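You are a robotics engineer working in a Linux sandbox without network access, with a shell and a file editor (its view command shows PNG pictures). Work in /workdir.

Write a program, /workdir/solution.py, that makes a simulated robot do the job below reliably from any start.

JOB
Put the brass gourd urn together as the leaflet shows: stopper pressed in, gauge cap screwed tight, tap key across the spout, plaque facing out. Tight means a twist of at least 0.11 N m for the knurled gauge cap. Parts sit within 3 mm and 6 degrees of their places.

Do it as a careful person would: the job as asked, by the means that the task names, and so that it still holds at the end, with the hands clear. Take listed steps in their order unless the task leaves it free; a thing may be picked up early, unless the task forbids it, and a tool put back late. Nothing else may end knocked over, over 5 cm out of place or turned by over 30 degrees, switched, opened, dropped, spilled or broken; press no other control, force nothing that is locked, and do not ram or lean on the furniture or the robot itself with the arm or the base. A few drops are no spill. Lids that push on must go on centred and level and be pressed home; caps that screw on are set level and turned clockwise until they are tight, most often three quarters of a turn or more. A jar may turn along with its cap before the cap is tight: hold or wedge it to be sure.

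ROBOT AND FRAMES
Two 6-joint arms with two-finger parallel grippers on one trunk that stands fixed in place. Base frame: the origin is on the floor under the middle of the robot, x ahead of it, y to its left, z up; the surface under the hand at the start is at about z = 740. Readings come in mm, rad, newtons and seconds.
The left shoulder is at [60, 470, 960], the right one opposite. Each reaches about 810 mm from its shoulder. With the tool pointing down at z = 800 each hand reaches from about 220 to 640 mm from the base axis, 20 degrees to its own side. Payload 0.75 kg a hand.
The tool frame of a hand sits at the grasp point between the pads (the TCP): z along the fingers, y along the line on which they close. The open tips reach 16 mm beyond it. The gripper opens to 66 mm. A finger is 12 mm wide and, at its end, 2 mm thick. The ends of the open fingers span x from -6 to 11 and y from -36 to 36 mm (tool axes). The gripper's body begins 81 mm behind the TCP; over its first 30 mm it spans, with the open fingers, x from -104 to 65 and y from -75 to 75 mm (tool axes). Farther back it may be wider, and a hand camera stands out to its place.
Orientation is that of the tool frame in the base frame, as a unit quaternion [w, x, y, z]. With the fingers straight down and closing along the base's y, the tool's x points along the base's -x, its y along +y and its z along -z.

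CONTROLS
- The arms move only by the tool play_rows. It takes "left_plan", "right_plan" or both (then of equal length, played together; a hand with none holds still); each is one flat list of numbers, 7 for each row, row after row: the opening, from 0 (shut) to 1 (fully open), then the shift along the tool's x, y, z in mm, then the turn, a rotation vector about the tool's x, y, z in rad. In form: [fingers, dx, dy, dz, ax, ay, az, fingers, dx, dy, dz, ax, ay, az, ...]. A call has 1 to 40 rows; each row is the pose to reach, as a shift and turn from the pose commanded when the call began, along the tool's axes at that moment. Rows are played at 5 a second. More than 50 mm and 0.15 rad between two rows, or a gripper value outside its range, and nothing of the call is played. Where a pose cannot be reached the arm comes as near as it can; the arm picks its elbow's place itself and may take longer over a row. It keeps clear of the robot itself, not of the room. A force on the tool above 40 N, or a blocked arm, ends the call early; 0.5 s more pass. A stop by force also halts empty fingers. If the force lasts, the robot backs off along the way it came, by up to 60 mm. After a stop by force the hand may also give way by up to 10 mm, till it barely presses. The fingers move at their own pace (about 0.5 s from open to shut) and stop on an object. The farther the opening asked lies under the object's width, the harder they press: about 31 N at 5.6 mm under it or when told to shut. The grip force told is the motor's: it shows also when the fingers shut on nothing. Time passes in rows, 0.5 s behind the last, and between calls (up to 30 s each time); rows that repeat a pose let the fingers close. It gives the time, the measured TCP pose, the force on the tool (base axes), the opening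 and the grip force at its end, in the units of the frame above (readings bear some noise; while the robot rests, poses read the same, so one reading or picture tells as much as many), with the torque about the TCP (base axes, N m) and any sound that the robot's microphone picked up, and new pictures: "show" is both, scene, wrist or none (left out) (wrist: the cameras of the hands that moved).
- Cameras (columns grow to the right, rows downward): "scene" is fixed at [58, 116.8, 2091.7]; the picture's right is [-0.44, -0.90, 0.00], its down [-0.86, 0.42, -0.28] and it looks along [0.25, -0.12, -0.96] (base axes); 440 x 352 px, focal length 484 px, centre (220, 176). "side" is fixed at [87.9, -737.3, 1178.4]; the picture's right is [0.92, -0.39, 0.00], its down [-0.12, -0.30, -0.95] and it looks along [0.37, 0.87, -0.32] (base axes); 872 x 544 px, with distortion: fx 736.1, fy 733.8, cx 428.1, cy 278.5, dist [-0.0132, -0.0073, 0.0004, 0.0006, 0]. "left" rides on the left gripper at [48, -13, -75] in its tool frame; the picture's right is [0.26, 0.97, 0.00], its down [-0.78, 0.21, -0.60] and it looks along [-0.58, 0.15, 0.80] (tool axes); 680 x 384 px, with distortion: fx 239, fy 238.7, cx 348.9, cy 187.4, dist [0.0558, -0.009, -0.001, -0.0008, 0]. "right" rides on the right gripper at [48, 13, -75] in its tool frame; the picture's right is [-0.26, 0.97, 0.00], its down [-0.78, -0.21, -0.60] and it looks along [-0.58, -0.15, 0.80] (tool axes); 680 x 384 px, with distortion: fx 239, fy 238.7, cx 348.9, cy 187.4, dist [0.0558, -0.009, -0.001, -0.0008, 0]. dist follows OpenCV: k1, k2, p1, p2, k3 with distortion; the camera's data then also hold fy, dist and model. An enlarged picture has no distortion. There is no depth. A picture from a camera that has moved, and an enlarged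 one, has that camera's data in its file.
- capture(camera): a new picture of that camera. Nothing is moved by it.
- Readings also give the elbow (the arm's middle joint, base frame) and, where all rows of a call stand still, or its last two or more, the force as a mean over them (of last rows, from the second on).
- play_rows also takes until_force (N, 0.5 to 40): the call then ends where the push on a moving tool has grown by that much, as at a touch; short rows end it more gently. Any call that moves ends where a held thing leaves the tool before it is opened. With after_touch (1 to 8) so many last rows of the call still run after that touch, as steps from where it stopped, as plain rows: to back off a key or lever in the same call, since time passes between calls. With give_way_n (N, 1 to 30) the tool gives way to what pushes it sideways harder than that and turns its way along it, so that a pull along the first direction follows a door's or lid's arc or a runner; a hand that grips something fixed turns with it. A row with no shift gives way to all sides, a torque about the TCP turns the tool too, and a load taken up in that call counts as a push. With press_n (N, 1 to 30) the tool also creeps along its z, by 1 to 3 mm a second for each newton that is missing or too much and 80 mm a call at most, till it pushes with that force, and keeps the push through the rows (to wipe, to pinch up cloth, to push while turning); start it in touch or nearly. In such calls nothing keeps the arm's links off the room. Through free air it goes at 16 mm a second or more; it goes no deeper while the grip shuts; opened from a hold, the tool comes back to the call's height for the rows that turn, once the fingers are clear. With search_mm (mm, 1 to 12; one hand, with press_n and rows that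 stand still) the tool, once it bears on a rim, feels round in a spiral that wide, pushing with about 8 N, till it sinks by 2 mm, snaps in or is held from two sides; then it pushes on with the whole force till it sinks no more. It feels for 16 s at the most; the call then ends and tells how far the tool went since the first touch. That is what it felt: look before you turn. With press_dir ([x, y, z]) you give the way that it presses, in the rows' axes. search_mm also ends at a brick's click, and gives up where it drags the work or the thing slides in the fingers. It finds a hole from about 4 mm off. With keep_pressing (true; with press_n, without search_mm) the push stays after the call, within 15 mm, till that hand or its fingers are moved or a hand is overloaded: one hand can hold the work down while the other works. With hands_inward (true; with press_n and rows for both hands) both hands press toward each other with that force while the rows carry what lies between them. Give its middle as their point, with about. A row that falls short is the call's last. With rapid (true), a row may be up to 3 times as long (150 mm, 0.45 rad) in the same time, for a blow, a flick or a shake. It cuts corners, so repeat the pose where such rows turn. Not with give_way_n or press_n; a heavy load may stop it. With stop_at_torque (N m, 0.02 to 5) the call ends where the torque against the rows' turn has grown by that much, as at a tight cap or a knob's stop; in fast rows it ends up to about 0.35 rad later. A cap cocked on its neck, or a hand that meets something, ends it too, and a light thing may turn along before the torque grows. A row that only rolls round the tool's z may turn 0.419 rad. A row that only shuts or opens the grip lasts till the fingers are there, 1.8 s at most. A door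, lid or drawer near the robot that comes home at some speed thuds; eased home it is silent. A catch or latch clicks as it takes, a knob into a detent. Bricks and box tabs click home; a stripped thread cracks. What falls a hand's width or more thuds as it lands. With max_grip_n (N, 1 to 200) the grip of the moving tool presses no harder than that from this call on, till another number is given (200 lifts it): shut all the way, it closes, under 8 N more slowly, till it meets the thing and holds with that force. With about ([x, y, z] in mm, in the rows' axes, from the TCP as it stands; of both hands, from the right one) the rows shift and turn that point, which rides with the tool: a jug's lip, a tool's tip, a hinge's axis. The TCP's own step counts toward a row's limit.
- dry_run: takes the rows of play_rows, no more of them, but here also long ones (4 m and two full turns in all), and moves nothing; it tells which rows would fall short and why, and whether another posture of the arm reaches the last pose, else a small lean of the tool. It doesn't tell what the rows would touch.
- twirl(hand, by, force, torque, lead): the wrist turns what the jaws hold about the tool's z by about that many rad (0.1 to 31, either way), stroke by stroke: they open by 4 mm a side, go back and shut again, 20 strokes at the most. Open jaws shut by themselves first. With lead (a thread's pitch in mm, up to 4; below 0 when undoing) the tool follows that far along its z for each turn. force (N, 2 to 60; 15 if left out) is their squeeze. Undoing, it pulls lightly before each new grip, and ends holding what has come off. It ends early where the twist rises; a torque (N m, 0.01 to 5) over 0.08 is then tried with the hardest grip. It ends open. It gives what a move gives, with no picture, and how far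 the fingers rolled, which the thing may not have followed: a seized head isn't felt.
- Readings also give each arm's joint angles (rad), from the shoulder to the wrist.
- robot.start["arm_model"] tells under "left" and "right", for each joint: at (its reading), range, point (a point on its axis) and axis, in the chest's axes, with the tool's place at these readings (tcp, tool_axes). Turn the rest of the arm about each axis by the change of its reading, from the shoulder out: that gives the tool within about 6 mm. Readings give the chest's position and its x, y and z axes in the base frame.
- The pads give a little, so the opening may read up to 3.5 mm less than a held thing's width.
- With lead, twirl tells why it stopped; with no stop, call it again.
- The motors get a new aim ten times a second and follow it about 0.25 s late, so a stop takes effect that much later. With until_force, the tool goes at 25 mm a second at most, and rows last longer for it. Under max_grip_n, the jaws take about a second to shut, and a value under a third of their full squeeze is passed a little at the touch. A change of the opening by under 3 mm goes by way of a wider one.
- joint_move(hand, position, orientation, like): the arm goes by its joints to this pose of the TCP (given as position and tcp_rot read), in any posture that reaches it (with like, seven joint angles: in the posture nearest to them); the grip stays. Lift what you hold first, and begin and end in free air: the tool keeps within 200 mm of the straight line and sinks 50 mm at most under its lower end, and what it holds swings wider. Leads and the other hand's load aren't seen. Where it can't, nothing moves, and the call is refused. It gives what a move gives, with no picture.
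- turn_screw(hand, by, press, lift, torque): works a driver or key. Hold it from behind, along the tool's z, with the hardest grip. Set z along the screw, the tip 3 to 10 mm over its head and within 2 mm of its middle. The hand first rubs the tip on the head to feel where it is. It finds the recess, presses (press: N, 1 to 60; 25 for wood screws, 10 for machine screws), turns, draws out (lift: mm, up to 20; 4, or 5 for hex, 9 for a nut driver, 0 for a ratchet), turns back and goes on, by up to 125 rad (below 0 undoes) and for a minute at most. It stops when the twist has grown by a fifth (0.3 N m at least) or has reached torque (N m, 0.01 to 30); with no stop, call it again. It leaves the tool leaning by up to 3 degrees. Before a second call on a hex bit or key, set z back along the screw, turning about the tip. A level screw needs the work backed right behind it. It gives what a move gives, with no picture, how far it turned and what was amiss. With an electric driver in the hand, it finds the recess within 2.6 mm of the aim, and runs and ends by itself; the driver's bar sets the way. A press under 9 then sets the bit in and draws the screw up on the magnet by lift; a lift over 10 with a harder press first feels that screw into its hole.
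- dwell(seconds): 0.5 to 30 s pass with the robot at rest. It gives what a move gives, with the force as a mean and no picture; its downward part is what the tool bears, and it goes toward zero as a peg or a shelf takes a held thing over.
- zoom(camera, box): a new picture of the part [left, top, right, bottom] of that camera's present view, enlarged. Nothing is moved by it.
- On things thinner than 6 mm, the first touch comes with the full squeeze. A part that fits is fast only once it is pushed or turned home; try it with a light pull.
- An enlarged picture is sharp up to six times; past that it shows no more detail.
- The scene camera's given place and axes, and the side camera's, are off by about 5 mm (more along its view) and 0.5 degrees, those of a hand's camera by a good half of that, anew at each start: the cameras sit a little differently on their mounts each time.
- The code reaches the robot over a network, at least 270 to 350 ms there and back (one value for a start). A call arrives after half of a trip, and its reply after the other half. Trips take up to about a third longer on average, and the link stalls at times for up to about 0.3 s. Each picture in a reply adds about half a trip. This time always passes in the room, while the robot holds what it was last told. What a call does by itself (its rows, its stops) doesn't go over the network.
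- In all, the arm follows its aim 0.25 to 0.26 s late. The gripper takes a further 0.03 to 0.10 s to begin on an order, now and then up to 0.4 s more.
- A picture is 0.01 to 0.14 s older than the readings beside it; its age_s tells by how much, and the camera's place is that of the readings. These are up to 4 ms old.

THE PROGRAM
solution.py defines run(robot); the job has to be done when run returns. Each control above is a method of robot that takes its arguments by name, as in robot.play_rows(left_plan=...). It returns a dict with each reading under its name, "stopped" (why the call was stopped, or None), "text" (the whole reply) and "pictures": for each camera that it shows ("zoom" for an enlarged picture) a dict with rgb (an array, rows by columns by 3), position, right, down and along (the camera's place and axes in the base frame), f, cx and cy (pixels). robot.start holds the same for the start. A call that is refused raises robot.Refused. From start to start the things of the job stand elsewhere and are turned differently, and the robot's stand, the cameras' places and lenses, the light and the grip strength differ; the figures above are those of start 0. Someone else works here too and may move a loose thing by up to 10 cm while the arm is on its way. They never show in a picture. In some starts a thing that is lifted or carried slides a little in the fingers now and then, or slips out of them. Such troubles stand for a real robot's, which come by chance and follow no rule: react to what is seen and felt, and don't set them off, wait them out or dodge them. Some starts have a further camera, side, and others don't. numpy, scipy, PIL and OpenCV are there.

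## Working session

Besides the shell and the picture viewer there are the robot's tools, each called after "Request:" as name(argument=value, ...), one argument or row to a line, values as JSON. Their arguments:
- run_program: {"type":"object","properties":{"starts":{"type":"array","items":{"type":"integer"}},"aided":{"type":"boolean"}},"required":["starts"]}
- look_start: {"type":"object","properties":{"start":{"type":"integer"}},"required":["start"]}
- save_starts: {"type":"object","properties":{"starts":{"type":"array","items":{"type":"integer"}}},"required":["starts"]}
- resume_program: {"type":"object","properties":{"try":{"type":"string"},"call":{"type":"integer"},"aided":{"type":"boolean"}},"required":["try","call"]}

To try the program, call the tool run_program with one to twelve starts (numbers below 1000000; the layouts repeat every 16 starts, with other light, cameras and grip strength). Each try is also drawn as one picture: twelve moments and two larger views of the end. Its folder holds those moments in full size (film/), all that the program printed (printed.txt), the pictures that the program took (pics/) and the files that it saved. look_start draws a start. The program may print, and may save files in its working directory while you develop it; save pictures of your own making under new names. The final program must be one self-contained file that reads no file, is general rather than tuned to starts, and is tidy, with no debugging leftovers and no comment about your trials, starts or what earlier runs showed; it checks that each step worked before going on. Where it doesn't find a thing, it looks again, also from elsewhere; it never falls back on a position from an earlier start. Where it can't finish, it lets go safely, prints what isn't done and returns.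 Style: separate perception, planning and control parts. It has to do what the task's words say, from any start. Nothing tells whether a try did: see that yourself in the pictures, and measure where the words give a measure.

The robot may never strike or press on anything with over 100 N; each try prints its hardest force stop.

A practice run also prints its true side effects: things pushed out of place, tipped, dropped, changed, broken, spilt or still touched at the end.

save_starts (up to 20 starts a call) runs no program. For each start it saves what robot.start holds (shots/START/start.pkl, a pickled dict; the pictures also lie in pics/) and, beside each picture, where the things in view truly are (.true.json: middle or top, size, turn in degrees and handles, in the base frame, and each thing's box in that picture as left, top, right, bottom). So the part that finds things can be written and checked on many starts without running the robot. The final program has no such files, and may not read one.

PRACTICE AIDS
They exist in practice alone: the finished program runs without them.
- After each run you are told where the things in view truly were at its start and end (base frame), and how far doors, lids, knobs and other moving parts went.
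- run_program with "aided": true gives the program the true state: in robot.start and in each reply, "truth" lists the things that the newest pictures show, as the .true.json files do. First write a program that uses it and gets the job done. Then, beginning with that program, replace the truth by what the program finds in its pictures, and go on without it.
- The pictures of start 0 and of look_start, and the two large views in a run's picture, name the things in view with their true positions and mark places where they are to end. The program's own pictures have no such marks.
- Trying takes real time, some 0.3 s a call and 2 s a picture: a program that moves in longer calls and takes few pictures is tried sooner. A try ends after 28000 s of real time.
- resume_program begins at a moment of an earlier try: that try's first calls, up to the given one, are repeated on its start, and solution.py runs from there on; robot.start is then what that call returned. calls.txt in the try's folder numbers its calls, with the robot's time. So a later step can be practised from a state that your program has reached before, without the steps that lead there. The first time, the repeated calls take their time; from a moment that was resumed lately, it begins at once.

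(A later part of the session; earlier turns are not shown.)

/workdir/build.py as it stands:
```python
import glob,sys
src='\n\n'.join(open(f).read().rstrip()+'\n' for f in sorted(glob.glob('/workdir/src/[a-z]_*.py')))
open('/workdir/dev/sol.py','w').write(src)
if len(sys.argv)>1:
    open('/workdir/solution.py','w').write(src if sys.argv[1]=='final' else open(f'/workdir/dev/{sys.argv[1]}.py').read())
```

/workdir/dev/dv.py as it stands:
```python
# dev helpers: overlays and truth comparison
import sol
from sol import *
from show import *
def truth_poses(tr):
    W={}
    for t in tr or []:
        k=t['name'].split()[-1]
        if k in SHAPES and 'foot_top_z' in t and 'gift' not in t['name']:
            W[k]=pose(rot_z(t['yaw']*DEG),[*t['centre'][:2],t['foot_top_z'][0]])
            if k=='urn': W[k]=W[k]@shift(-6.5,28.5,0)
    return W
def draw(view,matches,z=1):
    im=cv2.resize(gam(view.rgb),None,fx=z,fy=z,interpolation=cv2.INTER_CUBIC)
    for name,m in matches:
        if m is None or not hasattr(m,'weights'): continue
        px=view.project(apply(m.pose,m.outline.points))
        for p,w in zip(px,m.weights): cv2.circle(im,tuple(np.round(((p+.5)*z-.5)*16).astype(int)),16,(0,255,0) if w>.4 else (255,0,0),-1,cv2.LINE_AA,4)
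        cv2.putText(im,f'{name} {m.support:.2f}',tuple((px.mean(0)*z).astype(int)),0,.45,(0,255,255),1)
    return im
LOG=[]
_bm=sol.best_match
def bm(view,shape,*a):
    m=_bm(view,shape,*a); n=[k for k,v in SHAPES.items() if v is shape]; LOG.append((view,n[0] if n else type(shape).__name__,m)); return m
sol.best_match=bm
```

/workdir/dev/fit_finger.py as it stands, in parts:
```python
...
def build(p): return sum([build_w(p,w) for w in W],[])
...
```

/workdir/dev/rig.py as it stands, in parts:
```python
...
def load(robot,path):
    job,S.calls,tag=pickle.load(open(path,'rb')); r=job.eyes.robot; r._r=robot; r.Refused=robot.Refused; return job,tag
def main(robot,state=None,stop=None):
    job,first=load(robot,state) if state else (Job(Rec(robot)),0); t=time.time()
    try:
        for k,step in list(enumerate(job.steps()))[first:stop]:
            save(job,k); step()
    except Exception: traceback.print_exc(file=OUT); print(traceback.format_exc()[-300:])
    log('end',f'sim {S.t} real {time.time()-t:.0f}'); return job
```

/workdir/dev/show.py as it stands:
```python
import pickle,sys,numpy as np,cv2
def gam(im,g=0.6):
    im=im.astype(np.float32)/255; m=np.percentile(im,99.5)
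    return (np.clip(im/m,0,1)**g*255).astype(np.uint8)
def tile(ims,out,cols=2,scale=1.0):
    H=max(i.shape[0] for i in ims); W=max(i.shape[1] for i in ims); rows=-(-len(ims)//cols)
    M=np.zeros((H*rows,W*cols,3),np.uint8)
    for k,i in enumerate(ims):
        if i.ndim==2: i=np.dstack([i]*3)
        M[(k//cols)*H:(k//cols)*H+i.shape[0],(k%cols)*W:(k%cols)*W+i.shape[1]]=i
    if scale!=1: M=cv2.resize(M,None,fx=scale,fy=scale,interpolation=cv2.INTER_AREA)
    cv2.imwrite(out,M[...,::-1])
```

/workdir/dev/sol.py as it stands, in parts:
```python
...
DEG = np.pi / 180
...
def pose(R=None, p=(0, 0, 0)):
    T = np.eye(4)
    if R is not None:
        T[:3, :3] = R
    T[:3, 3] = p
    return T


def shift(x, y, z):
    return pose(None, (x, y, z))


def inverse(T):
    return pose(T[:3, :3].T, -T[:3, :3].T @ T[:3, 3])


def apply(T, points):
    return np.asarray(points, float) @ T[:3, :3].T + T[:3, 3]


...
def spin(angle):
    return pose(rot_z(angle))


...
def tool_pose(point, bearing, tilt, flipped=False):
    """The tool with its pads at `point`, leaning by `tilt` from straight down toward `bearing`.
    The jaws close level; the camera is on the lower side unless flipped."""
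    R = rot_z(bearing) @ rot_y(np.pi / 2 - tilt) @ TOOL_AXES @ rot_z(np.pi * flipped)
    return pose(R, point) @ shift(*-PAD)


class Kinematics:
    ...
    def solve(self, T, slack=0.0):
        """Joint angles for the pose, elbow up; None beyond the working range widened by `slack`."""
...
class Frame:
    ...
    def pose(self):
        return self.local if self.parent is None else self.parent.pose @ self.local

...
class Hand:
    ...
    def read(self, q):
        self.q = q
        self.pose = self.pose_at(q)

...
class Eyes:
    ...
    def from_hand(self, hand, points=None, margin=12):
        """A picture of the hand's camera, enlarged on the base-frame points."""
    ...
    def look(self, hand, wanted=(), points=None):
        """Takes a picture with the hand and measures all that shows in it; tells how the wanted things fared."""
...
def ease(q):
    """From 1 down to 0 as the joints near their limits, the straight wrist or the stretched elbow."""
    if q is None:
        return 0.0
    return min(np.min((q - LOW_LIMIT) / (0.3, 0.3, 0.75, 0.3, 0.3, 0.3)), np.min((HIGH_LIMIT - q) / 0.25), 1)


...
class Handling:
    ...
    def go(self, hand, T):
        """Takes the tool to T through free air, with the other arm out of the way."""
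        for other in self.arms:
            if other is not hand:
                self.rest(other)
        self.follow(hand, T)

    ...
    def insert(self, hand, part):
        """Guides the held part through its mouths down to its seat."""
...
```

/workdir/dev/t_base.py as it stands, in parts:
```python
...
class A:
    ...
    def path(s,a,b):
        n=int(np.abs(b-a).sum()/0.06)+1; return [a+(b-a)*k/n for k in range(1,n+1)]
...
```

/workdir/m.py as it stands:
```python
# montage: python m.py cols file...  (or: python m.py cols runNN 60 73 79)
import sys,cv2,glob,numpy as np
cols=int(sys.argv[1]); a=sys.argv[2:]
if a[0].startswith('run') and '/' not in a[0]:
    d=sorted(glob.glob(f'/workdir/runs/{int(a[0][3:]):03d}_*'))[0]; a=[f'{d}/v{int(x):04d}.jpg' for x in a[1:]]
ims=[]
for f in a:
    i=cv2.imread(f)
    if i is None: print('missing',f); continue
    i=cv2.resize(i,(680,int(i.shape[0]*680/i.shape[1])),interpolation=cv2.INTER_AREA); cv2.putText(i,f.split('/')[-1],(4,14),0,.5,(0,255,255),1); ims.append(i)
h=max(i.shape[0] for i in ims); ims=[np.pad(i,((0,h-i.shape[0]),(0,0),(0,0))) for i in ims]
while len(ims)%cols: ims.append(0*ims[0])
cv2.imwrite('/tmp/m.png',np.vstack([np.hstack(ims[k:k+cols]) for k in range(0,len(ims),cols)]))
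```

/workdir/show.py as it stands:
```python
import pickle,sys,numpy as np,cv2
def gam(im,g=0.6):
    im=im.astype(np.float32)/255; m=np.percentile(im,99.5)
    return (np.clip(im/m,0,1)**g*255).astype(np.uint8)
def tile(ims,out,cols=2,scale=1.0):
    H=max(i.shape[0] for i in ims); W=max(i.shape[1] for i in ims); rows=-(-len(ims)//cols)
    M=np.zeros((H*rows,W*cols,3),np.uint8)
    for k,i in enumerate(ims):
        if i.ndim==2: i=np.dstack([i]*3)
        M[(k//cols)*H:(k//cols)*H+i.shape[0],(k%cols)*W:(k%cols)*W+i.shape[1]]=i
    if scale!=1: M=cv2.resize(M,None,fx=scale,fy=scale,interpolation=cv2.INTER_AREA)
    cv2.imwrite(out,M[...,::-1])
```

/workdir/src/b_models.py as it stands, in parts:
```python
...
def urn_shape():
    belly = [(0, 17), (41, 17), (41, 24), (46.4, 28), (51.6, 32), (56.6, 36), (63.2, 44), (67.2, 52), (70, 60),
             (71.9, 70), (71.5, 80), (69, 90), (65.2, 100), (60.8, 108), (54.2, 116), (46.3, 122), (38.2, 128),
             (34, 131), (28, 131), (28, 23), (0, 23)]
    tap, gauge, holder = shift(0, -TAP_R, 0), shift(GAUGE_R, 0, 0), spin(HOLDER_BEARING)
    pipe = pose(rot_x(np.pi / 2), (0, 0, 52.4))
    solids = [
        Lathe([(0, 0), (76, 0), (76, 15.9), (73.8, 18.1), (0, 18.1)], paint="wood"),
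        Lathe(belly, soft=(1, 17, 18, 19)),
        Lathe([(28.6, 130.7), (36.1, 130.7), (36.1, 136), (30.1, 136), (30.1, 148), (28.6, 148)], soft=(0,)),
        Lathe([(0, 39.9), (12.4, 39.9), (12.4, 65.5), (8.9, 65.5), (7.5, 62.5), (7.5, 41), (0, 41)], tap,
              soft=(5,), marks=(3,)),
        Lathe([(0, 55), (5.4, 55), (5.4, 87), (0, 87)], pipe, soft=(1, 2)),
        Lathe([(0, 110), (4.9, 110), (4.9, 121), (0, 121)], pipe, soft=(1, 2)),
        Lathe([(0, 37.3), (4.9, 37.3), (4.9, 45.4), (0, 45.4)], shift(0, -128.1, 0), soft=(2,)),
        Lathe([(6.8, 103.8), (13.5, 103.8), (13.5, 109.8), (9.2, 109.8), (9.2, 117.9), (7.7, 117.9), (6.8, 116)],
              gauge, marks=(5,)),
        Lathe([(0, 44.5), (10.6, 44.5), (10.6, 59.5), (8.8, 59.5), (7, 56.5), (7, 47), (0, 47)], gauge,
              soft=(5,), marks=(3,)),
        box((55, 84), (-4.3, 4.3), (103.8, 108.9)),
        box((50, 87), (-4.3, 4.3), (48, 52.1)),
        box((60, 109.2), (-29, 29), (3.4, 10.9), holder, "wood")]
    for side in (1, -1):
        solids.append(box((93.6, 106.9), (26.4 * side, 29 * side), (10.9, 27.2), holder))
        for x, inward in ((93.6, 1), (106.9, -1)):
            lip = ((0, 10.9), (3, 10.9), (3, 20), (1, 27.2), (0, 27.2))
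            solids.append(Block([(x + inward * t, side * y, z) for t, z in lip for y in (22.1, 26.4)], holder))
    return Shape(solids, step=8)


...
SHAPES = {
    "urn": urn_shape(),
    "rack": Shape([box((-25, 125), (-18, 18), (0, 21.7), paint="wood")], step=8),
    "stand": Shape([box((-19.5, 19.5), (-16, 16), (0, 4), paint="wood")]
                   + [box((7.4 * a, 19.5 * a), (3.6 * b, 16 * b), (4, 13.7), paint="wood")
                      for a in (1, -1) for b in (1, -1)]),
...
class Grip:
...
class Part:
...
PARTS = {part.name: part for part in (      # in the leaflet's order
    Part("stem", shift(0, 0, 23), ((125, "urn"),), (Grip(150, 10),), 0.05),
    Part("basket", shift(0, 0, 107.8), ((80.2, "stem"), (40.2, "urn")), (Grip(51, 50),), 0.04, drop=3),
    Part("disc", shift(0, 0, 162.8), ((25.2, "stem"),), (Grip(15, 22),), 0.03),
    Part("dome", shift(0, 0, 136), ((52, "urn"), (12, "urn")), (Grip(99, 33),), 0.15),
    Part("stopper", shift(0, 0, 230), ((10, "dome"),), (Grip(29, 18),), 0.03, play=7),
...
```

Request:
resume_program(
  try="020_start5",
  call=28,
)

```text
start 5: the program crashed; ended at 57 s after 2 calls; force stops 0; side effects: none; picture: runs/021_start5/film.png
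truly, at the start (base frame, mm): brass gourd urn middle [500.0, -28.0, 814.0], turned -84.0 degrees; riser stem middle [624.0, 221.0, 822.0], turned 118.0 degrees; herb basket middle [462.0, 140.0, 767.0], turned 146.0 degrees; spreader disc middle [345.0, 182.0, 748.0], turned -67.0 degrees; brass dome middle [581.0, -217.0, 792.0], turned 178.0 degrees; tap key middle [334.0, -125.0, 767.0], turned -90.0 degrees; sight tube middle [334.0, -225.0, 789.0], turned 90.0 degrees; red tea plaque middle [334.0, 60.0, 766.0], turned -90.0 degrees; brass stopper middle [464.0, -235.0, 759.0], turned 148.0 degrees; knurled gauge cap middle [333.0, -15.0, 758.0], turned 30.0 degrees; yellow packet middle [374.0, 305.0, 749.0], turned -86.0 degrees; green packet middle [459.0, 305.0, 749.0], turned -90.0 degrees; blue packet middle [544.0, 305.0, 749.0], turned -94.0 degrees; red gift box right front ear middle [389.0, 404.0, 741.0], turned to -0.0 degrees (shut 90.0, open 0.0); red gift box right side middle [484.0, 404.0, 741.0], turned to 0.0 degrees (shut 90.0, open 0.0); orange tin middle [629.0, 310.0, 749.0], turned -90.0 degrees
truly, at the end (base frame, mm): brass gourd urn middle [500.0, -28.0, 814.0], turned -84.0 degrees; riser stem middle [624.0, 221.0, 822.0], turned 118.0 degrees; herb basket middle [462.0, 140.0, 767.0], turned 146.0 degrees; spreader disc middle [345.0, 182.0, 748.0], turned -67.0 degrees; brass dome middle [581.0, -217.0, 792.0], turned 178.0 degrees; tap key middle [334.0, -125.0, 767.0], turned -90.0 degrees; sight tube middle [334.0, -225.0, 789.0], turned 90.0 degrees; red tea plaque middle [334.0, 60.0, 766.0], turned -90.0 degrees; brass stopper middle [464.0, -235.0, 759.0], turned 148.0 degrees; knurled gauge cap middle [333.0,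 -15.0, 758.0], turned 30.0 degrees; red gift box inner wall middle [335.0, 530.0, 741.0], turned to -0.0 degrees (shut 90.0, open 0.0); red gift box right front ear middle [389.0, 404.0, 741.0], turned to -0.0 degrees (shut 90.0, open 0.0); red gift box wall top middle [363.0, 530.0, 741.0], turned to -0.0 degrees (shut 90.0, open 0.0); yellow packet middle [374.0, 305.0, 749.0], turned -86.0 degrees; red gift box front wall middle [391.0, 530.0, 741.0], turned to -0.0 degrees (shut 90.0, open 0.0); red gift box right side middle [484.0, 404.0, 741.0], turned to 0.0 degrees (shut 90.0, open 0.0)
truly, parts that move: red gift box right front ear turns from 90 (shut) to 0 (open) degrees: -0 at the start, -0 to -0 on the way, -0 at the end; red gift box right side turns from 90 (shut) to 0 (open) degrees: 0 at the start, 0 to 0 on the way, 0 at the end; red gift box inner wall turns from 90 (shut) to 0 (open) degrees: -0 at the start, -0 to -0 on the way, -0 at the end; red gift box wall top turns from 90 (shut) to 0 (open) degrees: -0 at the start, -0 to -0 on the way, -0 at the end; red gift box front wall turns from 90 (shut) to 0 (open) degrees: -0 at the start, -0 to -0 on the way, -0 at the end
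Traceback (most recent call last):
  File "solution.py", line 20, in run
    job.go(hand,best[1]); job.eyes.look(hand,[job.urn])
    ~~~~~~^^^^^^^^^^^^^^
  File "/workdir/dev/sol.py", line 1640, in go
    self.follow(hand, T)
    ~~~~~~~~~~~^^^^^^^^^
  File "/workdir/dev/sol.py", line 1645, in follow
    raise Setback(f"the {hand.name} hand has no free way")
sol.Setback: the left hand has no free way
```

```bash
cd /workdir && cat runs/021_start5/log.txt; python - <<'E'
import sys,pickle,cv2,numpy as np
sys.path.insert(0,'dev')
from show import *
v=pickle.load(open('runs/021_start5/in0.pkl','rb')); print(v[1:],v[0].shape)
cv2.imwrite('/tmp/m.png',cv2.resize(gam(v[0],.4),None,fx=1.5,fy=1.5)[...,::-1])
E
```

```text
  28 0.0 (np.float64(-180.0), 10, 1)Traceback (most recent call last):
  File "<stdin>", line 4, in <module>
FileNotFoundError: [Errno 2] No such file or directory: 'runs/021_start5/in0.pkl'
```

```bash
cd /workdir && cat > /tmp/a.py <<'E'
import sys; sys.path.insert(0,'/workdir/dev')
from rig import *
job,_,_=pickle.load(open('/workdir/runs/020_start5/state_28.pkl','rb'))
u=job.urn.pose[:3,3]
for hand in job.arms:
  for hgt in (250,270,300,350):
      res=[]
      for b in np.arange(-180,180,10)*DEG:
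        for t in (0,10,20,30,36,45,55,65):
          for roll in range(0,360,30):
            T=tool_pose((0,0,0),b,t*DEG)@spin(roll*DEG); C=T@hand.camera.local
            T=shift(*(u+(0,0,hgt)-C[:3,3]))@T; C=T@hand.camera.local
            d=C[:3,:3].T@(0,0,-1)
            if d[2]>0 and -.7<d[1]/d[2]<-0.05 and abs(d[0]/d[2])<1.2:
                res.append((round(ease(hand.kinematics.solve(T)),2),round(b/DEG),t,roll,round(T[2,3]-740)))
      print(hand.name,hgt,sorted(res)[-3:])
E
python /tmp/a.py
```

```text
left 250 [(np.float64(0.74), -30, 36, 240, 164), (np.float64(0.74), -20, 36, 240, 164), (np.float64(0.76), -70, 45, 120, 183)]
left 270 [(0.0, 170, 36, 270, 198), (0.0, 170, 45, 120, 203), (0.0, 170, 45, 270, 205)]
left 300 [(0.0, 170, 36, 270, 228), (0.0, 170, 45, 120, 233), (0.0, 170, 45, 270, 235)]
left 350 [(0.0, 170, 36, 270, 278), (0.0, 170, 45, 120, 283), (0.0, 170, 45, 270, 285)]
right 250 [(1, 50, 45, 240, 190), (1, 60, 45, 240, 190), (1, 70, 30, 180, 164)]
right 270 [(1, 50, 30, 150, 184), (1, 50, 45, 240, 210), (1, 60, 45, 240, 210)]
right 300 [(1, 20, 45, 90, 241), (1, 30, 36, 120, 222), (1, 60, 45, 240, 240)]
right 350 [(np.float64(0.79), 60, 45, 240, 290), (np.float64(0.8), 20, 45, 90, 291), (np.float64(0.81), 70, 45, 240, 290)]
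```

```bash
cd /workdir && cat > dev/t_inside.py <<'E'
import sys; sys.path.insert(0,'/workdir/dev')
import rig
from rig import *
def run(robot):
    job,_=load(robot,'/workdir/runs/020_start5/state_28.pkl')
    hand=job.eyes.hands['right']; u=job.urn.pose[:3,3]
    n=0
    for hgt,off,b,t,roll in ((290,0,60,45,240),(280,20,60,45,240),(280,35,60,45,240)):
      T=tool_pose((0,0,0),b*DEG,t*DEG)@spin(roll*DEG); C=T@hand.camera.local
      T=shift(*(u+(-off,0,hgt)-C[:3,3]))@T
      job.go(hand,T); job.eyes.look(hand,[job.urn])
      v=job.eyes.from_hand(hand,u+(0,0,30)+np.array([[20,20,0],[-20,-20,0]]),margin=3)
      pickle.dump((v.rgb,v.focal,v.centre,inverse(job.urn.pose)@hand.camera.pose),open(f'in{n}.pkl','wb')); cv2.imwrite(f'in{n}.png',v.rgb[...,::-1]); n+=1
E
python build.py t_inside
```

```text
(no output)
```

Request:
resume_program(
  try="020_start5",
  call=28,
)

```text
start 5: the program ran to its end; ended at 63 s after 9 calls; force stops 0; side effects: none; picture: runs/022_start5/film.png
truly, at the start (base frame, mm): brass gourd urn middle [500.0, -28.0, 814.0], turned -84.0 degrees; riser stem middle [624.0, 221.0, 822.0], turned 118.0 degrees; herb basket middle [462.0, 140.0, 767.0], turned 146.0 degrees; spreader disc middle [345.0, 182.0, 748.0], turned -67.0 degrees; brass dome middle [581.0, -217.0, 792.0], turned 178.0 degrees; tap key middle [334.0, -125.0, 767.0], turned -90.0 degrees; sight tube middle [334.0, -225.0, 789.0], turned 90.0 degrees; red tea plaque middle [334.0, 60.0, 766.0], turned -90.0 degrees; brass stopper middle [464.0, -235.0, 759.0], turned 148.0 degrees; knurled gauge cap middle [333.0, -15.0, 758.0], turned 30.0 degrees; yellow packet middle [374.0, 305.0, 749.0], turned -86.0 degrees; green packet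 middle [459.0, 305.0, 749.0], turned -90.0 degrees; blue packet middle [544.0, 305.0, 749.0], turned -94.0 degrees; red gift box right front ear middle [389.0, 404.0, 741.0], turned to -0.0 degrees (shut 90.0, open 0.0); red gift box right side middle [484.0, 404.0, 741.0], turned to 0.0 degrees (shut 90.0, open 0.0); orange tin middle [629.0, 310.0, 749.0], turned -90.0 degrees
truly, at the end (base frame, mm): brass gourd urn middle [500.0, -28.0, 814.0], turned -84.0 degrees; riser stem middle [624.0, 221.0, 822.0], turned 118.0 degrees; herb basket middle [462.0, 140.0, 767.0], turned 146.0 degrees; spreader disc middle [345.0, 182.0, 748.0], turned -67.0 degrees; brass dome middle [581.0, -217.0, 792.0], turned 178.0 degrees; tap key middle [334.0, -125.0, 767.0], turned -90.0 degrees; sight tube middle [334.0, -225.0, 789.0], turned 90.0 degrees; red tea plaque middle [334.0, 60.0, 766.0], turned -90.0 degrees; brass stopper middle [464.0, -235.0, 759.0], turned 148.0 degrees; knurled gauge cap middle [333.0, -15.0, 758.0], turned 30.0 degrees; red gift box inner wall middle [335.0, 530.0, 741.0], turned to -0.0 degrees (shut 90.0, open 0.0); red gift box right front ear middle [389.0, 404.0, 741.0], turned to -0.0 degrees (shut 90.0, open 0.0); red gift box wall top middle [363.0, 530.0, 741.0], turned to -0.0 degrees (shut 90.0, open 0.0); yellow packet middle [374.0, 305.0, 749.0], turned -86.0 degrees; red gift box front wall middle [391.0, 530.0, 741.0], turned to -0.0 degrees (shut 90.0, open 0.0); green packet middle [459.0, 305.0, 749.0], turned -90.0 degrees
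truly, parts that move: red gift box right front ear turns from 90 (shut) to 0 (open) degrees: -0 at the start, -0 to -0 on the way, -0 at the end; red gift box right side turns from 90 (shut) to 0 (open) degrees: 0 at the start, 0 to 0 on the way, 0 at the end; red gift box inner wall turns from 90 (shut) to 0 (open) degrees: -0 at the start, -0 to -0 on the way, -0 at the end; red gift box wall top turns from 90 (shut) to 0 (open) degrees: -0 at the start, -0 to -0 on the way, -0 at the end; red gift box front wall turns from 90 (shut) to 0 (open) degrees: -0 at the start, -0 to -0 on the way, -0 at the end
```

```bash
cd /workdir && cat runs/022_start5/log.txt; python - <<'E'
import sys,pickle,cv2,numpy as np
sys.path.insert(0,'dev')
from show import *
from sol import *
ims=[]
for n in range(3):
    rgb,f,c,C=pickle.load(open(f'runs/022_start5/in{n}.pkl','rb')); print(C[:3,3],f)
    im=(np.clip(cv2.GaussianBlur(rgb,(0,0),1.2)/110,0,1)**.7*255).astype(np.uint8)
    for r,z,col in ((23,23,(0,255,0)),(28,30.4,(0,255,255))):
        a=np.arange(24)*np.pi/12; p=apply(inverse(C),np.c_[r*np.cos(a),r*np.sin(a),0*a+z]); px=p[:,:2]/p[:,2:]*f+c
        for q in px: cv2.circle(im,tuple(q.round().astype(int)),1,col,-1)
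    ims.append(im)
tile(ims,'/tmp/m.png')
E
```

```text
  30 look Jaws.84 Shape.75 Shape.81 Shape.68 Shape.58 dH1.1/0.6  w66.0
  33 look Jaws.83 Shape.79 Shape.83 Shape.70 Shape.65 dH0.5/0.1  w66.0
  36 look Jaws.82 Shape.88 Shape.67 Shape.66 dH0.4/0.0  w66.0
[ -2.11755228   0.74093871 289.3769887 ] 710.2
[ -5.06481287 -18.49573746 274.43162111] 652.7
[ -4.03274503 -32.59370835 280.02765363] 657.6
```

View /tmp/m.png

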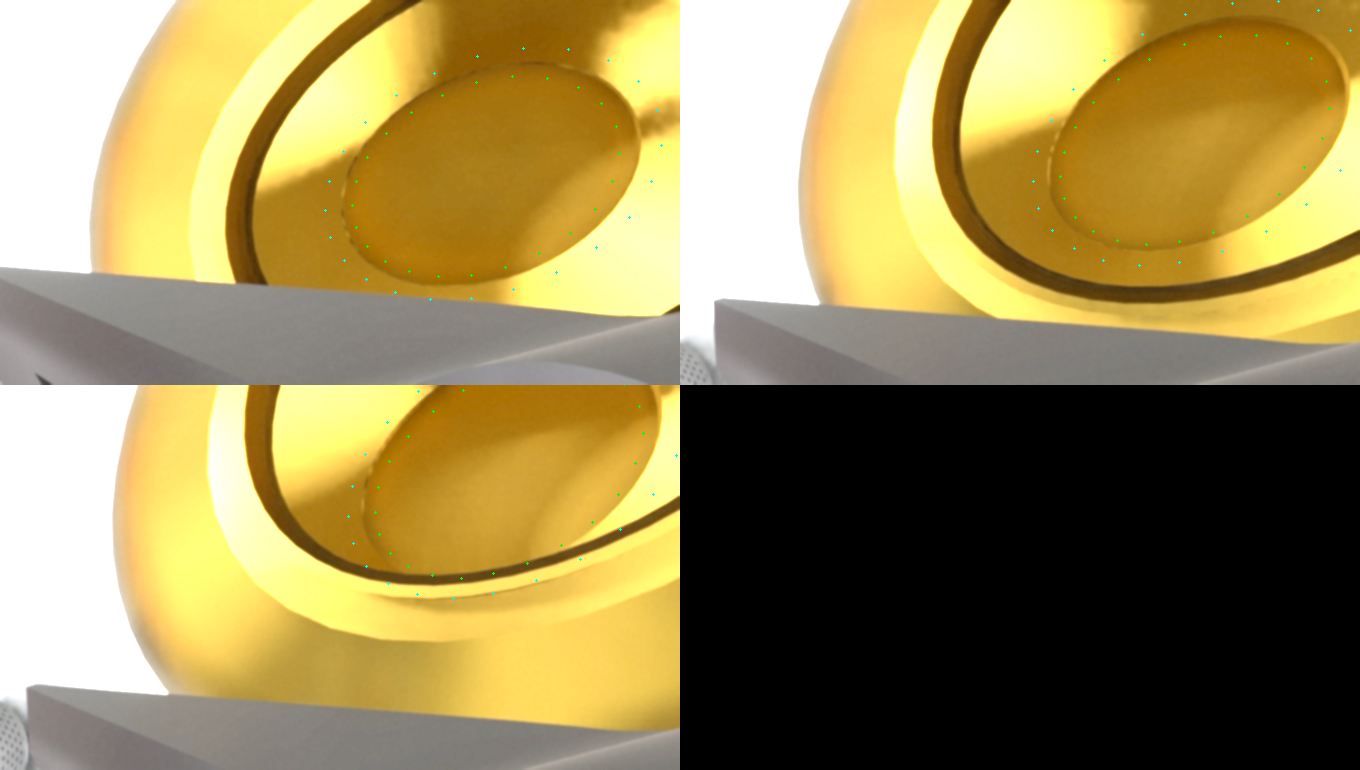

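```bash
cd /workdir && python - <<'E'
import sys,pickle,cv2,numpy as np
sys.path.insert(0,'dev')
from show import *
from sol import *
ims=[]
V=[pickle.load(open(f'runs/022_start5/in{n}.pkl','rb')) for n in range(3)]
# radial gradient score over (r,z)
rs=np.arange(18,40,.2); zs=np.arange(10,50,.5); a=np.arange(120)*np.pi/60
sc=np.zeros((len(zs),len(rs)))
for rgb,f,c,C in V:
    g=cv2.GaussianBlur(rgb.astype(np.float32).sum(2),(0,0),1); g=np.log(g+10)
    m=np.minimum(np.hypot(cv2.Sobel(g,-1,1,0),cv2.Sobel(g,-1,0,1)),.4)
    for i,z in enumerate(zs):
        for j,r in enumerate(rs):
            p=apply(inverse(C),np.c_[r*np.cos(a),r*np.sin(a),0*a+z]); px=(p[:,:2]/p[:,2:]*f+c).astype(np.float32)
            sc[i,j]+=cv2.remap(m,px[None,:,0],px[None,:,1],cv2.INTER_LINEAR).mean()
i,j=np.unravel_index(sc[:,:45].argmax(),sc[:,:45].shape); print(zs[i],rs[j])
for i in range(0,len(zs),4): j=sc[i,:45].argmax(); print(zs[i],round(rs[j],1),round(sc[i,j],3),end=' | ')
for rgb,f,c,C in V[:2]:
    im=cv2.resize(cv2.GaussianBlur(rgb,(0,0),.7)[:330,260:],None,fx=1.6,fy=1.6,interpolation=cv2.INTER_CUBIC)
    g=np.log(im.astype(np.float32).sum(2)+10); ims.append(np.clip(128+350*(g-cv2.GaussianBlur(g,(0,0),12)),0,255).astype(np.uint8))
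tile(ims,'/tmp/m.png')
E
```

```text
35.5 24.399999999999977
10.0 26.8 0.677 | 12.0 26.6 0.679 | 14.0 26.4 0.679 | 16.0 26.2 0.695 | 18.0 26.0 0.711 | 20.0 25.8 0.732 | 22.0 25.4 0.76 | 24.0 25.4 0.794 | 26.0 25.0 0.832 | 28.0 25.0 0.866 | 30.0 24.6 0.876 | 32.0 24.6 0.881 | 34.0 24.6 0.917 | 36.0 24.4 0.927 | 38.0 24.0 0.921 | 40.0 23.8 0.895 | 42.0 23.6 0.841 | 44.0 23.4 0.807 | 46.0 23.2 0.776 | 48.0 23.0 0.741 | 
```

View /tmp/m.png

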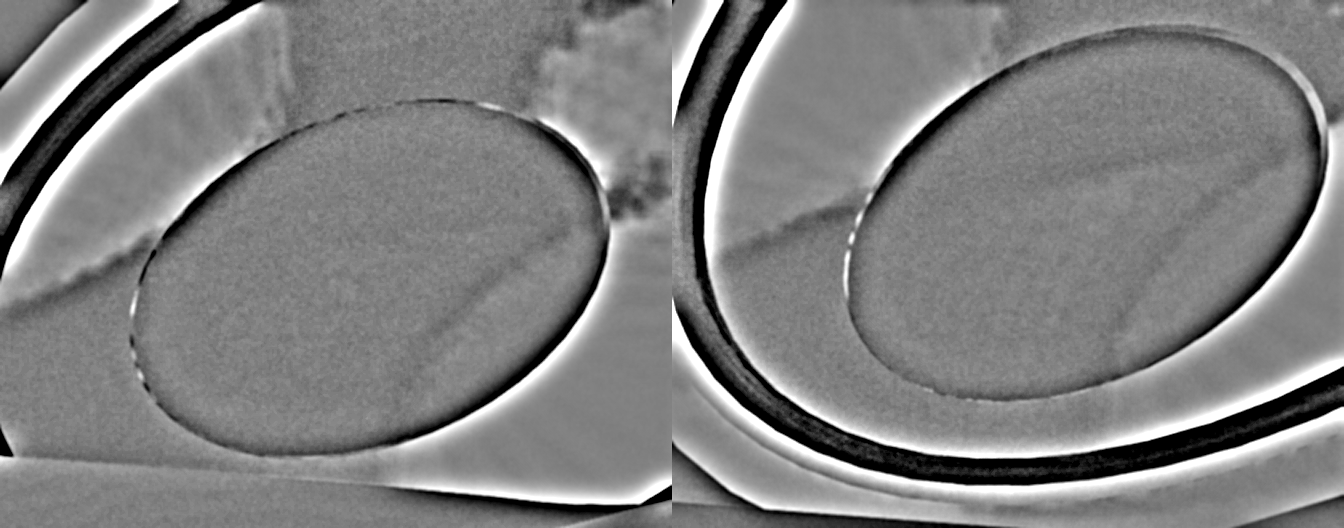

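```bash
cd /workdir && python - <<'E'
import re
p='src/b_models.py'; s=open(p).read()
s=s.replace("(28, 131), (28, 23), (0, 23)]","(28, 131), (28, 30), (0, 30)]")
s=s.replace('Part("stem", shift(0, 0, 23), ((125, "urn"),)','Part("stem", shift(0, 0, 30), ((118, "urn"),)')
s=s.replace('Part("basket", shift(0, 0, 107.8), ((80.2, "stem"), (40.2, "urn")), (Grip(51, 50),), 0.04, drop=3)','Part("basket", shift(0, 0, 115), ((80, "stem"), (33, "urn")), (Grip(49, 50),), 0.04)')
s=s.replace('Part("disc", shift(0, 0, 162.8), ((25.2, "stem"),)','Part("disc", shift(0, 0, 170), ((25, "stem"),)')
s=s.replace('((52, "urn"), (12, "urn"))','((59, "urn"), (12, "urn"))')
open(p,'w').write(s)
p='dev/rig.py'; s=open(p).read()
s=s.replace("r.Refused=robot.Refused; return job,tag","r.Refused=robot.Refused\n    for t in job.things.values(): t.shape=SHAPES[t.name]\n    return job,tag")
open(p,'w').write(s)
E
cat > res.sh <<'E'
#!/bin/bash
# res.sh RUN CALL [stop]: make solution.py resume from that checkpoint
d=$(ls -d /workdir/runs/$(printf %03d $((10#$1)))_*)
cat > /workdir/dev/t_res.py <<F
import sys; sys.path.insert(0,'/workdir/dev')
import rig
def run(robot): rig.main(robot,'$d/state_$2.pkl',${3:-None})
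F
cd /workdir; python build.py t_res; basename $d
E
chmod +x res.sh; ./res.sh 20 28
```

```text
020_start5
```

Request:
resume_program(
  try="020_start5",
  call=28,
)

```text
start 5: the program ran to its end; ended at 487 s after 292 calls; force stops 0; side effects: ur key is still touched; picture: runs/023_start5/film.png
truly, at the start (base frame, mm): brass gourd urn middle [500.0, -28.0, 814.0], turned -84.0 degrees; riser stem middle [624.0, 221.0, 822.0], turned 118.0 degrees; herb basket middle [462.0, 140.0, 767.0], turned 146.0 degrees; spreader disc middle [345.0, 182.0, 748.0], turned -67.0 degrees; brass dome middle [581.0, -217.0, 792.0], turned 178.0 degrees; tap key middle [334.0, -125.0, 767.0], turned -90.0 degrees; sight tube middle [334.0, -225.0, 789.0], turned 90.0 degrees; red tea plaque middle [334.0, 60.0, 766.0], turned -90.0 degrees; brass stopper middle [464.0, -235.0, 759.0], turned 148.0 degrees; knurled gauge cap middle [333.0, -15.0, 758.0], turned 30.0 degrees; yellow packet middle [374.0, 305.0, 749.0], turned -86.0 degrees; green packet middle [459.0, 305.0, 749.0], turned -90.0 degrees; blue packet middle [544.0, 305.0, 749.0], turned -94.0 degrees; red gift box right front ear middle [389.0, 404.0, 741.0], turned to -0.0 degrees (shut 90.0, open 0.0); red gift box right side middle [484.0, 404.0, 741.0], turned to 0.0 degrees (shut 90.0, open 0.0); orange tin middle [629.0, 310.0, 749.0], turned -90.0 degrees
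truly, at the end (base frame, mm): brass gourd urn middle [500.0, -28.0, 814.0], turned -84.0 degrees; riser stem middle [527.0, -19.0, 852.0], turned 84.0 degrees; herb basket middle [528.0, -20.0, 882.0], turned 92.0 degrees; spreader disc middle [527.0, -19.0, 918.0], turned -42.0 degrees; brass dome middle [528.0, -19.0, 928.0], turned 136.0 degrees; tap key middle [430.0, -29.0, 836.0], turned -85.0 degrees; sight tube middle [334.0, -225.0, 789.0], turned 90.0 degrees; red tea plaque middle [334.0, 60.0, 766.0], turned -90.0 degrees; brass stopper middle [528.0, -19.0, 991.0], turned 125.0 degrees; knurled gauge cap middle [333.0, -15.0, 758.0], turned 30.0 degrees; red gift box right front ear middle [389.0, 404.0, 741.0], turned to -0.0 degrees (shut 90.0, open 0.0); red gift box inner wall middle [335.0, 530.0, 741.0], turned to -0.0 degrees (shut 90.0, open 0.0); red gift box wall top middle [363.0, 530.0, 741.0], turned to -0.0 degrees (shut 90.0, open 0.0); yellow packet middle [374.0, 305.0, 749.0], turned -86.0 degrees; red gift box front wall middle [391.0, 530.0, 741.0], turned to -0.0 degrees (shut 90.0, open 0.0); green packet middle [459.0, 305.0, 749.0], turned -90.0 degrees
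truly, parts that move: red gift box right front ear turns from 90 (shut) to 0 (open) degrees: -0 at the start, -0 to -0 on the way, -0 at the end; red gift box right side turns from 90 (shut) to 0 (open) degrees: 0 at the start, 0 to 0 on the way, 0 at the end; red gift box inner wall turns from 90 (shut) to 0 (open) degrees: -0 at the start, -0 to -0 on the way, -0 at the end; red gift box wall top turns from 90 (shut) to 0 (open) degrees: -0 at the start, -0 to -0 on the way, -0 at the end; red gift box front wall turns from 90 (shut) to 0 (open) degrees: -0 at the start, -0 to -0 on the way, -0 at the end; red gift box right back ear turns from 90 (shut) to 0 (open) degrees: 0 at the start, 0 to 0 on the way, 0 at the end; red gift box right lid wing turns from 90 (shut) to 0 (open) degrees: 0 at the start, 0 to 0 on the way, 0 at the end
  self.insert(hold.hand, part)
    ~~~~~~~~~~~^^^^^^^^^^^^^^^^^
  File "/workdir/dev/rig.py", line 36, in g
    try: r=f(self,*a,**k)
           ~^^^^^^^^^^^^^
  File "/workdir/dev/sol.py", line 1798, in insert
    raise Setback(f"the {part.name} does not go in")
sol.Setback: the key does not go in
```

```bash
cd /workdir && cat runs/023_start5/log.txt | cut -c1-170
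```

```text
  28 saved 5
  28 mount stem
  28  pick stem left q0.78 tilt53 turn0
  33   look stem.57 dH2.6/0.3  w26.0
  37   look stem.59 dH1.1/0.1  w26.0
  38   settle [0.6 0.6 1.1]
  40   look stem.71 dH0.7/0.2  w26.0
  40   grip stem left q0.78 tilt53 turn0
  43   look stem.65 dH0.0/0.0  inhand[-0.1  0.1 -1. ] w8.7
  43  insert left stem
  45   look urn- stem.92 dH0.1/0.0  seat[ -1.5  -3.  138.1][0.3 0.6] inhand[-0.3  0.2 -1.1] w8.7
  51   settle [1.8 0.3 1.5]
  52   look urn- stem.87 dH0.0/0.0  seat[ -0.7  -2.8 120.3][0.1 0.5] inhand[-0.3  0.2 -1.1] w8.7
  57   look urn- stem.88 dH0.0/0.0  seat[ -0.7  -0.7 121.4][-0.1  0.4] inhand[-0.4  0.2 -1.1] w8.7
  65   look urn- stem.82 dH0.0/0.0  seat[-2.3 -0.8 86.5][-0.1  0.7] inhand[-0.5  0.2 -1. ] w8.7
  67   look urn- stem.88 dH0.0/0.0  seat[-1.5 -1.1 51. ][-1.2  0.1] inhand[-0.5  0.2 -1. ] w8.7
  69   look urn.74 stem.85 dH1.7/0.3  seat[ 0.8  0.7 15.9][-0.9  0.1] inhand[-0.5  0.2 -1. ] w8.7
  71   look urn.71 stem.79 dH0.3/0.1  seat[2.6 0.3 0.8][-1.2 -0.1] inhand[-0.5  0.2 -0.9] w8.7
  71   lowered 0.8
  71  release left urn  
  74   look urn.73 stem.77 dH0.3/0.1  seat[0.9 0.3 0.3][-0.1  0.1] w25.7
  74 saved 6
  74 mount basket
  74  pick basket left q0.85 tilt45 turn0
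  77   look urn.74 basket.73 dH2.0/0.3  w65.7
  80   look urn.65 basket.72 dH0.3/0.1  w65.7
  83   look urn.55 basket.70 dH0.1/0.1  w65.7
  83   grip basket left q0.85 tilt45 turn0
  86   look urn.60 basket.70 dH0.0/0.0  inhand[0.  0.2 0.1] w49.0
  86  insert left basket
  88   look urn- stem- dome.74 basket.73 dH1.1/0.2  seat[ -0.2  -0.  104.8][-0.2  0.5] inhand[0.1 0.2 0.1] w49.0
  90   look urn.60 stem- dome.71 basket.72 dH0.4/0.1  seat[ 4.7  4.1 83.8][-0.2  0.4] inhand[0.2 0.2 0.1] w49.0
  98   look urn.61 stem- dome.71 basket.72 dH0.1/0.0  seat[-0.2  0.6 84.5][0.1 0.3] inhand[0.2 0.2 0.1] w49.0
 103   look urn.59 stem- dome.69 basket.71 dH1.3/0.2  seat[-1.5 -0.2 49.1][-0.9 -0.5] inhand[0.2 0.2 0.1] w49.0
 105   look urn.61 stem- dome.70 basket.72 dH0.4/0.1  seat[ 0.1  0.4 43.4][-0.3 -0.5] inhand[0.2 0.2 0.1] w49.0
 105   lowered 4.4
 107   look urn.62 stem- dome.73 basket.72 dH0.5/0.2  seat[-1.6  1.  86.4][0.8 0.7] inhand[0.2 0.2 0.1] w49.0
 113   settle [-0.2  0.2 -1.3]
 114   look urn.64 stem- dome.73 basket.73 dH0.5/0.1  seat[ 0.2  1.  85. ][-0.   0.3] inhand[0.2 0.2 0.1] w49.0
 119   look urn.59 stem- dome.69 basket.70 dH0.5/0.1  seat[ 0.3  0.3 49.5][-0.8 -0.8] inhand[0.2 0.2 0.1] w49.0
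 121   look urn.61 stem- dome.68 basket.71 dH0.3/0.1  seat[ 0.7  0.  42.1][-1.  -0.8] inhand[0.2 0.2 0.1] w49.0
 121   lowered 3.1
 122   look urn.61 dome.69 basket.71 dH0.1/0.0  seat[ 0.6 -0.1 41.8][-1.  -0.8] inhand[0.2 0.2 0.1] w49.0
 126   look urn.63 dome.69 basket.70 dH0.2/0.0  seat[-0.3  0.  37. ][-0.2 -0.3] inhand[0.2 0.2 0.1] w49.0
 128   look urn.68 stem.77 dome.73 basket.69 dH0.4/0.0  seat[-0.5 -0.6  7.4][-0.4 -0.8] inhand[0.2 0.2 0.1] w49.0
 130   look urn.65 stem.81 dome.69 basket.68 dH0.2/0.0  seat[-0.1 -0.4  0.4][-0.3 -0.4] inhand[0.2 0.2 0.1] w49.0
 130   lowered 0.4
 130  release left urn  
 133   look urn.69 stem.68 dome.71 basket.72 dH0.4/0.0  seat[-0.3 -0.4  0.4][0.2 0. ] w66.0
 133 saved 7
 133 mount disc
 133  pick disc left q0.83 tilt45 turn0
 136   look urn.52 stand.89 disc.58 dH2.4/0.3  w38.0
 137   settle [ 0.7  1.1 -0.1]
 138   look urn.49 disc.63 dH0.2/0.1  w38.0
 140   look urn.56 disc.59 dH0.4/0.1  w38.0
 142   grip disc left q0.83 tilt45 turn0
 145   look urn.68 disc.62 dH2.2/0.1  inhand[-0.4  0.2 -0.9] w19.5
 145  insert left disc
 147   look urn.67 stem.50 dome.58 basket.78 disc.72 dH0.6/0.2  seat[ 2.2 -1.3 41.6][-1.5  0.3] inhand[2.4 0.1 1. ] w19.4
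 155   look urn.67 stem- dome.70 basket.75 disc.72 dH0.2/0.1  seat[-1.3 -1.  28.3][-0.   0.1] inhand[2.4 0.1 1. ] w19.4
 161   look urn.75 stem- dome.79 basket.71 disc.69 stopper.86 dH0.4/0.2  seat[-0.9 -0.5  9.4][-0.7 -0.4] inhand[2.4 0.1 1. ] w19.4
 163   look urn.78 stem- dome.78 basket.68 disc.56 dH0.2/0.1  seat[-0.5 -1.1  0.7][-0.6 -0.4] inhand[2.4 0.1 0.9] w19.4
 163   lowered 0.7
 163  release left urn  
 166   look urn.77 stem.36 dome.71 basket.52 disc.65 dH0.1/0.1  seat[-0.6 -1.1  0.5][-0.1 -0.2] w38.4
 166 saved 8
 166 mount dome
 166  pick dome right q0.85 tilt45 turn0
 171   look urn.75 dome.89 dH1.3/0.5  w49.0
 176   settle [-0.8 -0.5 -1.2]
 177   look urn.72 dome.84 dH0.2/0.0  w49.0
 180   look urn.72 dome.78 dH0.3/0.0  w49.0
 180   grip dome right q0.85 tilt45 turn0
 183   look urn.74 dome.74 dH0.7/0.2  inhand[-0.6 -0.  -0.8] w34.5
 183  insert right dome
 185   look urn- dome.74 dH0.0/0.0  seat[ 0.8  0.7 85.7][-0.3 -1. ] inhand[-0.5 -0.  -1. ] w34.4
 192   look urn- dome.75 dH0.0/0.0  seat[-0.6 -0.4 62.9][-0.8 -0.7] inhand[-0.4 -0.  -1. ] w34.4
 196   look urn- dome.73 dH0.0/0.0  seat[ 0.9  0.5 23.9][-1.1 -0.4] inhand[-0.4  0.  -1. ] w34.4
 198   look urn- dome.73 dH0.0/0.0  seat[ 0.2  0.4 18.6][-0.8 -0.7] inhand[-0.4  0.  -1. ] w34.4
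 198   lowered 0.6
 199   look urn- dome.73 dH0.0/0.0  seat[ 0.1  0.3 18.5][-0.8 -0.7] inhand[-0.3  0.  -1. ] w34.4
 203   look urn- dome.73 dH0.0/0.0  seat[-0.8  0.2 12.1][-1.1  0.1] inhand[-0.4 -0.  -0.8] w34.4
 205   look urn- dome.72 dH0.0/0.0  seat[ 2.  -0.1  1.9][-1.4  1.9] inhand[-0.5  0.  -0.5] w34.5
 205   lowered 1.9
 205  release right urn  
 208   look dome.76 dH1.1/0.1  seat[ 1.1 -0.1  0.1][ 0.2 -0. ] w49.5
 208 saved 9
 208 mount stopper
 208  pick stopper right q0.91 tilt38 turn0
 211   look urn.71 stopper.91 dH0.7/0.2  w34.5
 213   look urn.68 stopper.83 dH0.3/0.1  w34.5
 218   settle [-0.7 -0.9 -0.8]
 219   look urn.69 stopper.83 dH0.1/0.0  w34.5
 222   look urn.76 stopper.83 dH0.3/0.0  w34.5
 224   grip stopper right q0.91 tilt38 turn0
 227   look urn.73 stopper.74 dH0.2/0.1  inhand[ 0.8  0.1 -2.7] w17.3
 227  insert right stopper
 229   look urn- dome.88 stopper.75 dH0.7/0.1  seat[-1.  -0.6 33.3][ 0.3 -0.1] inhand[ 0.8  0.  -2.6] w17.3
 232   look urn- dome.87 stopper.76 dH0.2/0.1  seat[ 1.5  0.4 13.8][-0.   0.9] inhand[ 0.8  0.  -2.5] w17.3
 238   settle [-0.9  0.5 -1.3]
 240   look urn- dome.88 stopper.71 dH0.5/0.1  seat[1.5 0.1 1.5][0.1 0.3] inhand[ 0.8  0.  -2.5] w17.3
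 240   lowered 1.5
 240  release right urn  
 243   look dome.85 stopper.61 dH1.7/0.3  seat[ 0.5  0.6 -0.2][-0.6  0.9] w34.3
 243 saved 10
 243 mount key
 243  pick key right q1.00 tilt28 turn0
 246   look urn.79 rack.99 key.94 dH0.2/0.4  w56.3
 250   look urn.68 rack.99 key.94 dH0.2/0.1  w56.3
 250   settle [-1.  -0.8 -0. ]
 252   look urn.73 rack.95 key.92 dH0.4/0.1  w56.3
 253   grip key right q1.00 tilt28 turn0
 256   look urn.62 rack1.00 tube.76 key.88 dH0.3/0.1  inhand[ 0.1 -0.1  0.1] w39.0
 256  insert right key
 258   look urn.61 key.87 dH1.1/0.1  seat[ 0.1 -0.1 43.8][-0.1  0.   0. ] inhand[ 0.1 -0.1  0. ] w39.0
 265   look urn.66 key.83 dH0.4/0.0  seat[ 0.1  0.2 29.9][-0.5 -0.7 -0.7] inhand[ 0.1 -0.1  0. ] w39.0
 269   look urn.63 key.75 dH0.6/0.0  seat[ 0.  -0.5  5.9][-0.1 -0.1 -0.1] inhand[ 0.1 -0.   0.1] w39.0
 271   look urn.60 key.80 dH0.3/0.0  seat[-0.5  0.7  3. ][ 0.3  0.1 -0.1] inhand[ 0.1 -0.   0. ] w39.0
 271   lowered 3.0
 273   look urn.66 key.85 dH0.5/0.2  seat[ 0.  -0.6 31.2][-1.3 -2.  -1.2] inhand[ 0.1 -0.   0. ] w39.0
 280   look urn.68 key.86 dH0.4/0.1  seat[-0.6 -0.3 28.4][ 0.1  0.3 -0.8] inhand[ 0.1 -0.  -0. ] w39.0
 284   look urn.62 key.76 dH0.2/0.0  seat[-0.2 -0.1  6.8][ 0.6  1.  -0.1] inhand[ 0.1 -0.1  0. ] w39.0
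 286   look urn.63 key.76 dH0.3/0.1  seat[-0.6  1.7  3.1][ 1.1  1.5 -0.1] inhand[ 0.1 -0.  -0. ] w39.0
 286   lowered 3.1
 288   look urn.66 key.82 dH0.5/0.1  seat[ 0.2 -1.7 29.9][-3.4 -0.1 -0.5] inhand[-0.1 -0.1 -0.2] w39.0
 294   look urn.68 key.86 dH0.1/0.0  seat[-1.4 -0.3 28.3][ 0.1  0.3 -0.1] inhand[-0.2 -0.1 -0.2] w39.0
 296   look urn.62 key.76 dH0.1/0.1  seat[-0.4 -0.8  6.8][0.7 1.2 0.5] inhand[-0.1 -0.1 -0.2] w39.0
 298   look urn.61 key.79 dH0.4/0.1  seat[-0.8  0.5  3.1][ 0.3  0.4 -0.6] inhand[-0.1 -0.1 -0.2] w39.0
 298   lowered 3.1
 300   look urn.68 key.84 dH0.4/0.1  seat[-0.6 -0.4 29.1][-0.9 -0.7 -0.6] inhand[-0.2 -0.1 -0.2] w39.0
 307   look urn.62 key.77 dH0.2/0.0  seat[0.5 0.4 6.9][0.3 1.2 0.6] inhand[-0.2 -0.1 -0.2] w39.0
 309   look urn.61 key.80 dH0.3/0.0  seat[-0.4  0.7  3.2][-0.1  0.5  0.2] inhand[-0.1 -0.1 -0.3] w39.0
 309   lowered 3.2
 311   look urn.66 key.87 dH0.3/0.1  seat[ 0.6 -0.2 29.9][-1.2 -0.7 -0.4] inhand[-0.2 -0.1 -0.2] w39.0
 314   look urn.68 key.84 dH0.1/0.0  seat[ 1.4 -0.9 28. ][0.1 0.  0.1] inhand[-0.2 -0.1 -0.2] w39.0
 317   look urn.64 key.86 dH0.2/0.1  seat[ 0.4 -0.  10.3][1.1 1.6 0.9] inhand[-0.2 -0.1 -0.2] w39.0
 319   look urn.62 key.80 dH0.2/0.0  seat[-0.3  0.   3.3][1.1 1.1 0.6] inhand[-0.2 -0.1 -0.2] w39.0
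 319   lowered 3.3
 320   !! Setback('the key does not go in')
Traceback (most recent call last):
  File "/workdir/dev/rig.py", line 72, in main
    save(job,k); step()
                 ~~~~^^
  File "/workdir/dev/sol.py", line 1850, in <lambda>
    (lambda part=part: self.mount(part)) for part in PARTS.values()] + [self.finish]
                       ~~~~~~~~~~^^^^^^
  File "/workdir/dev/rig.py", line 36, in g
    try: r=f(self,*a,**k)
           ~^^^^^^^^^^^^^
  File "/workdir/dev/sol.py", line 1903, in mount
    self.insert(hold.hand, part)
    ~~~~~~~~~~~^^^^^^^^^^^^^^^^^
  File "/workdir/dev/rig.py", line 36, in g
    try: r=f(self,*a,**k)
           ~^^^^^^^^^^^^^
  File "/workdir/dev/sol.py", line 1798, in insert
    raise Setback(f"the {part.name} does not go in")
sol.Setback: the key does not go in
 320 end sim 486.4 real 369
```

```bash
cd /workdir && python m.py 2 run23 90 155 192 243 265 271
```

```text
(no output)
```

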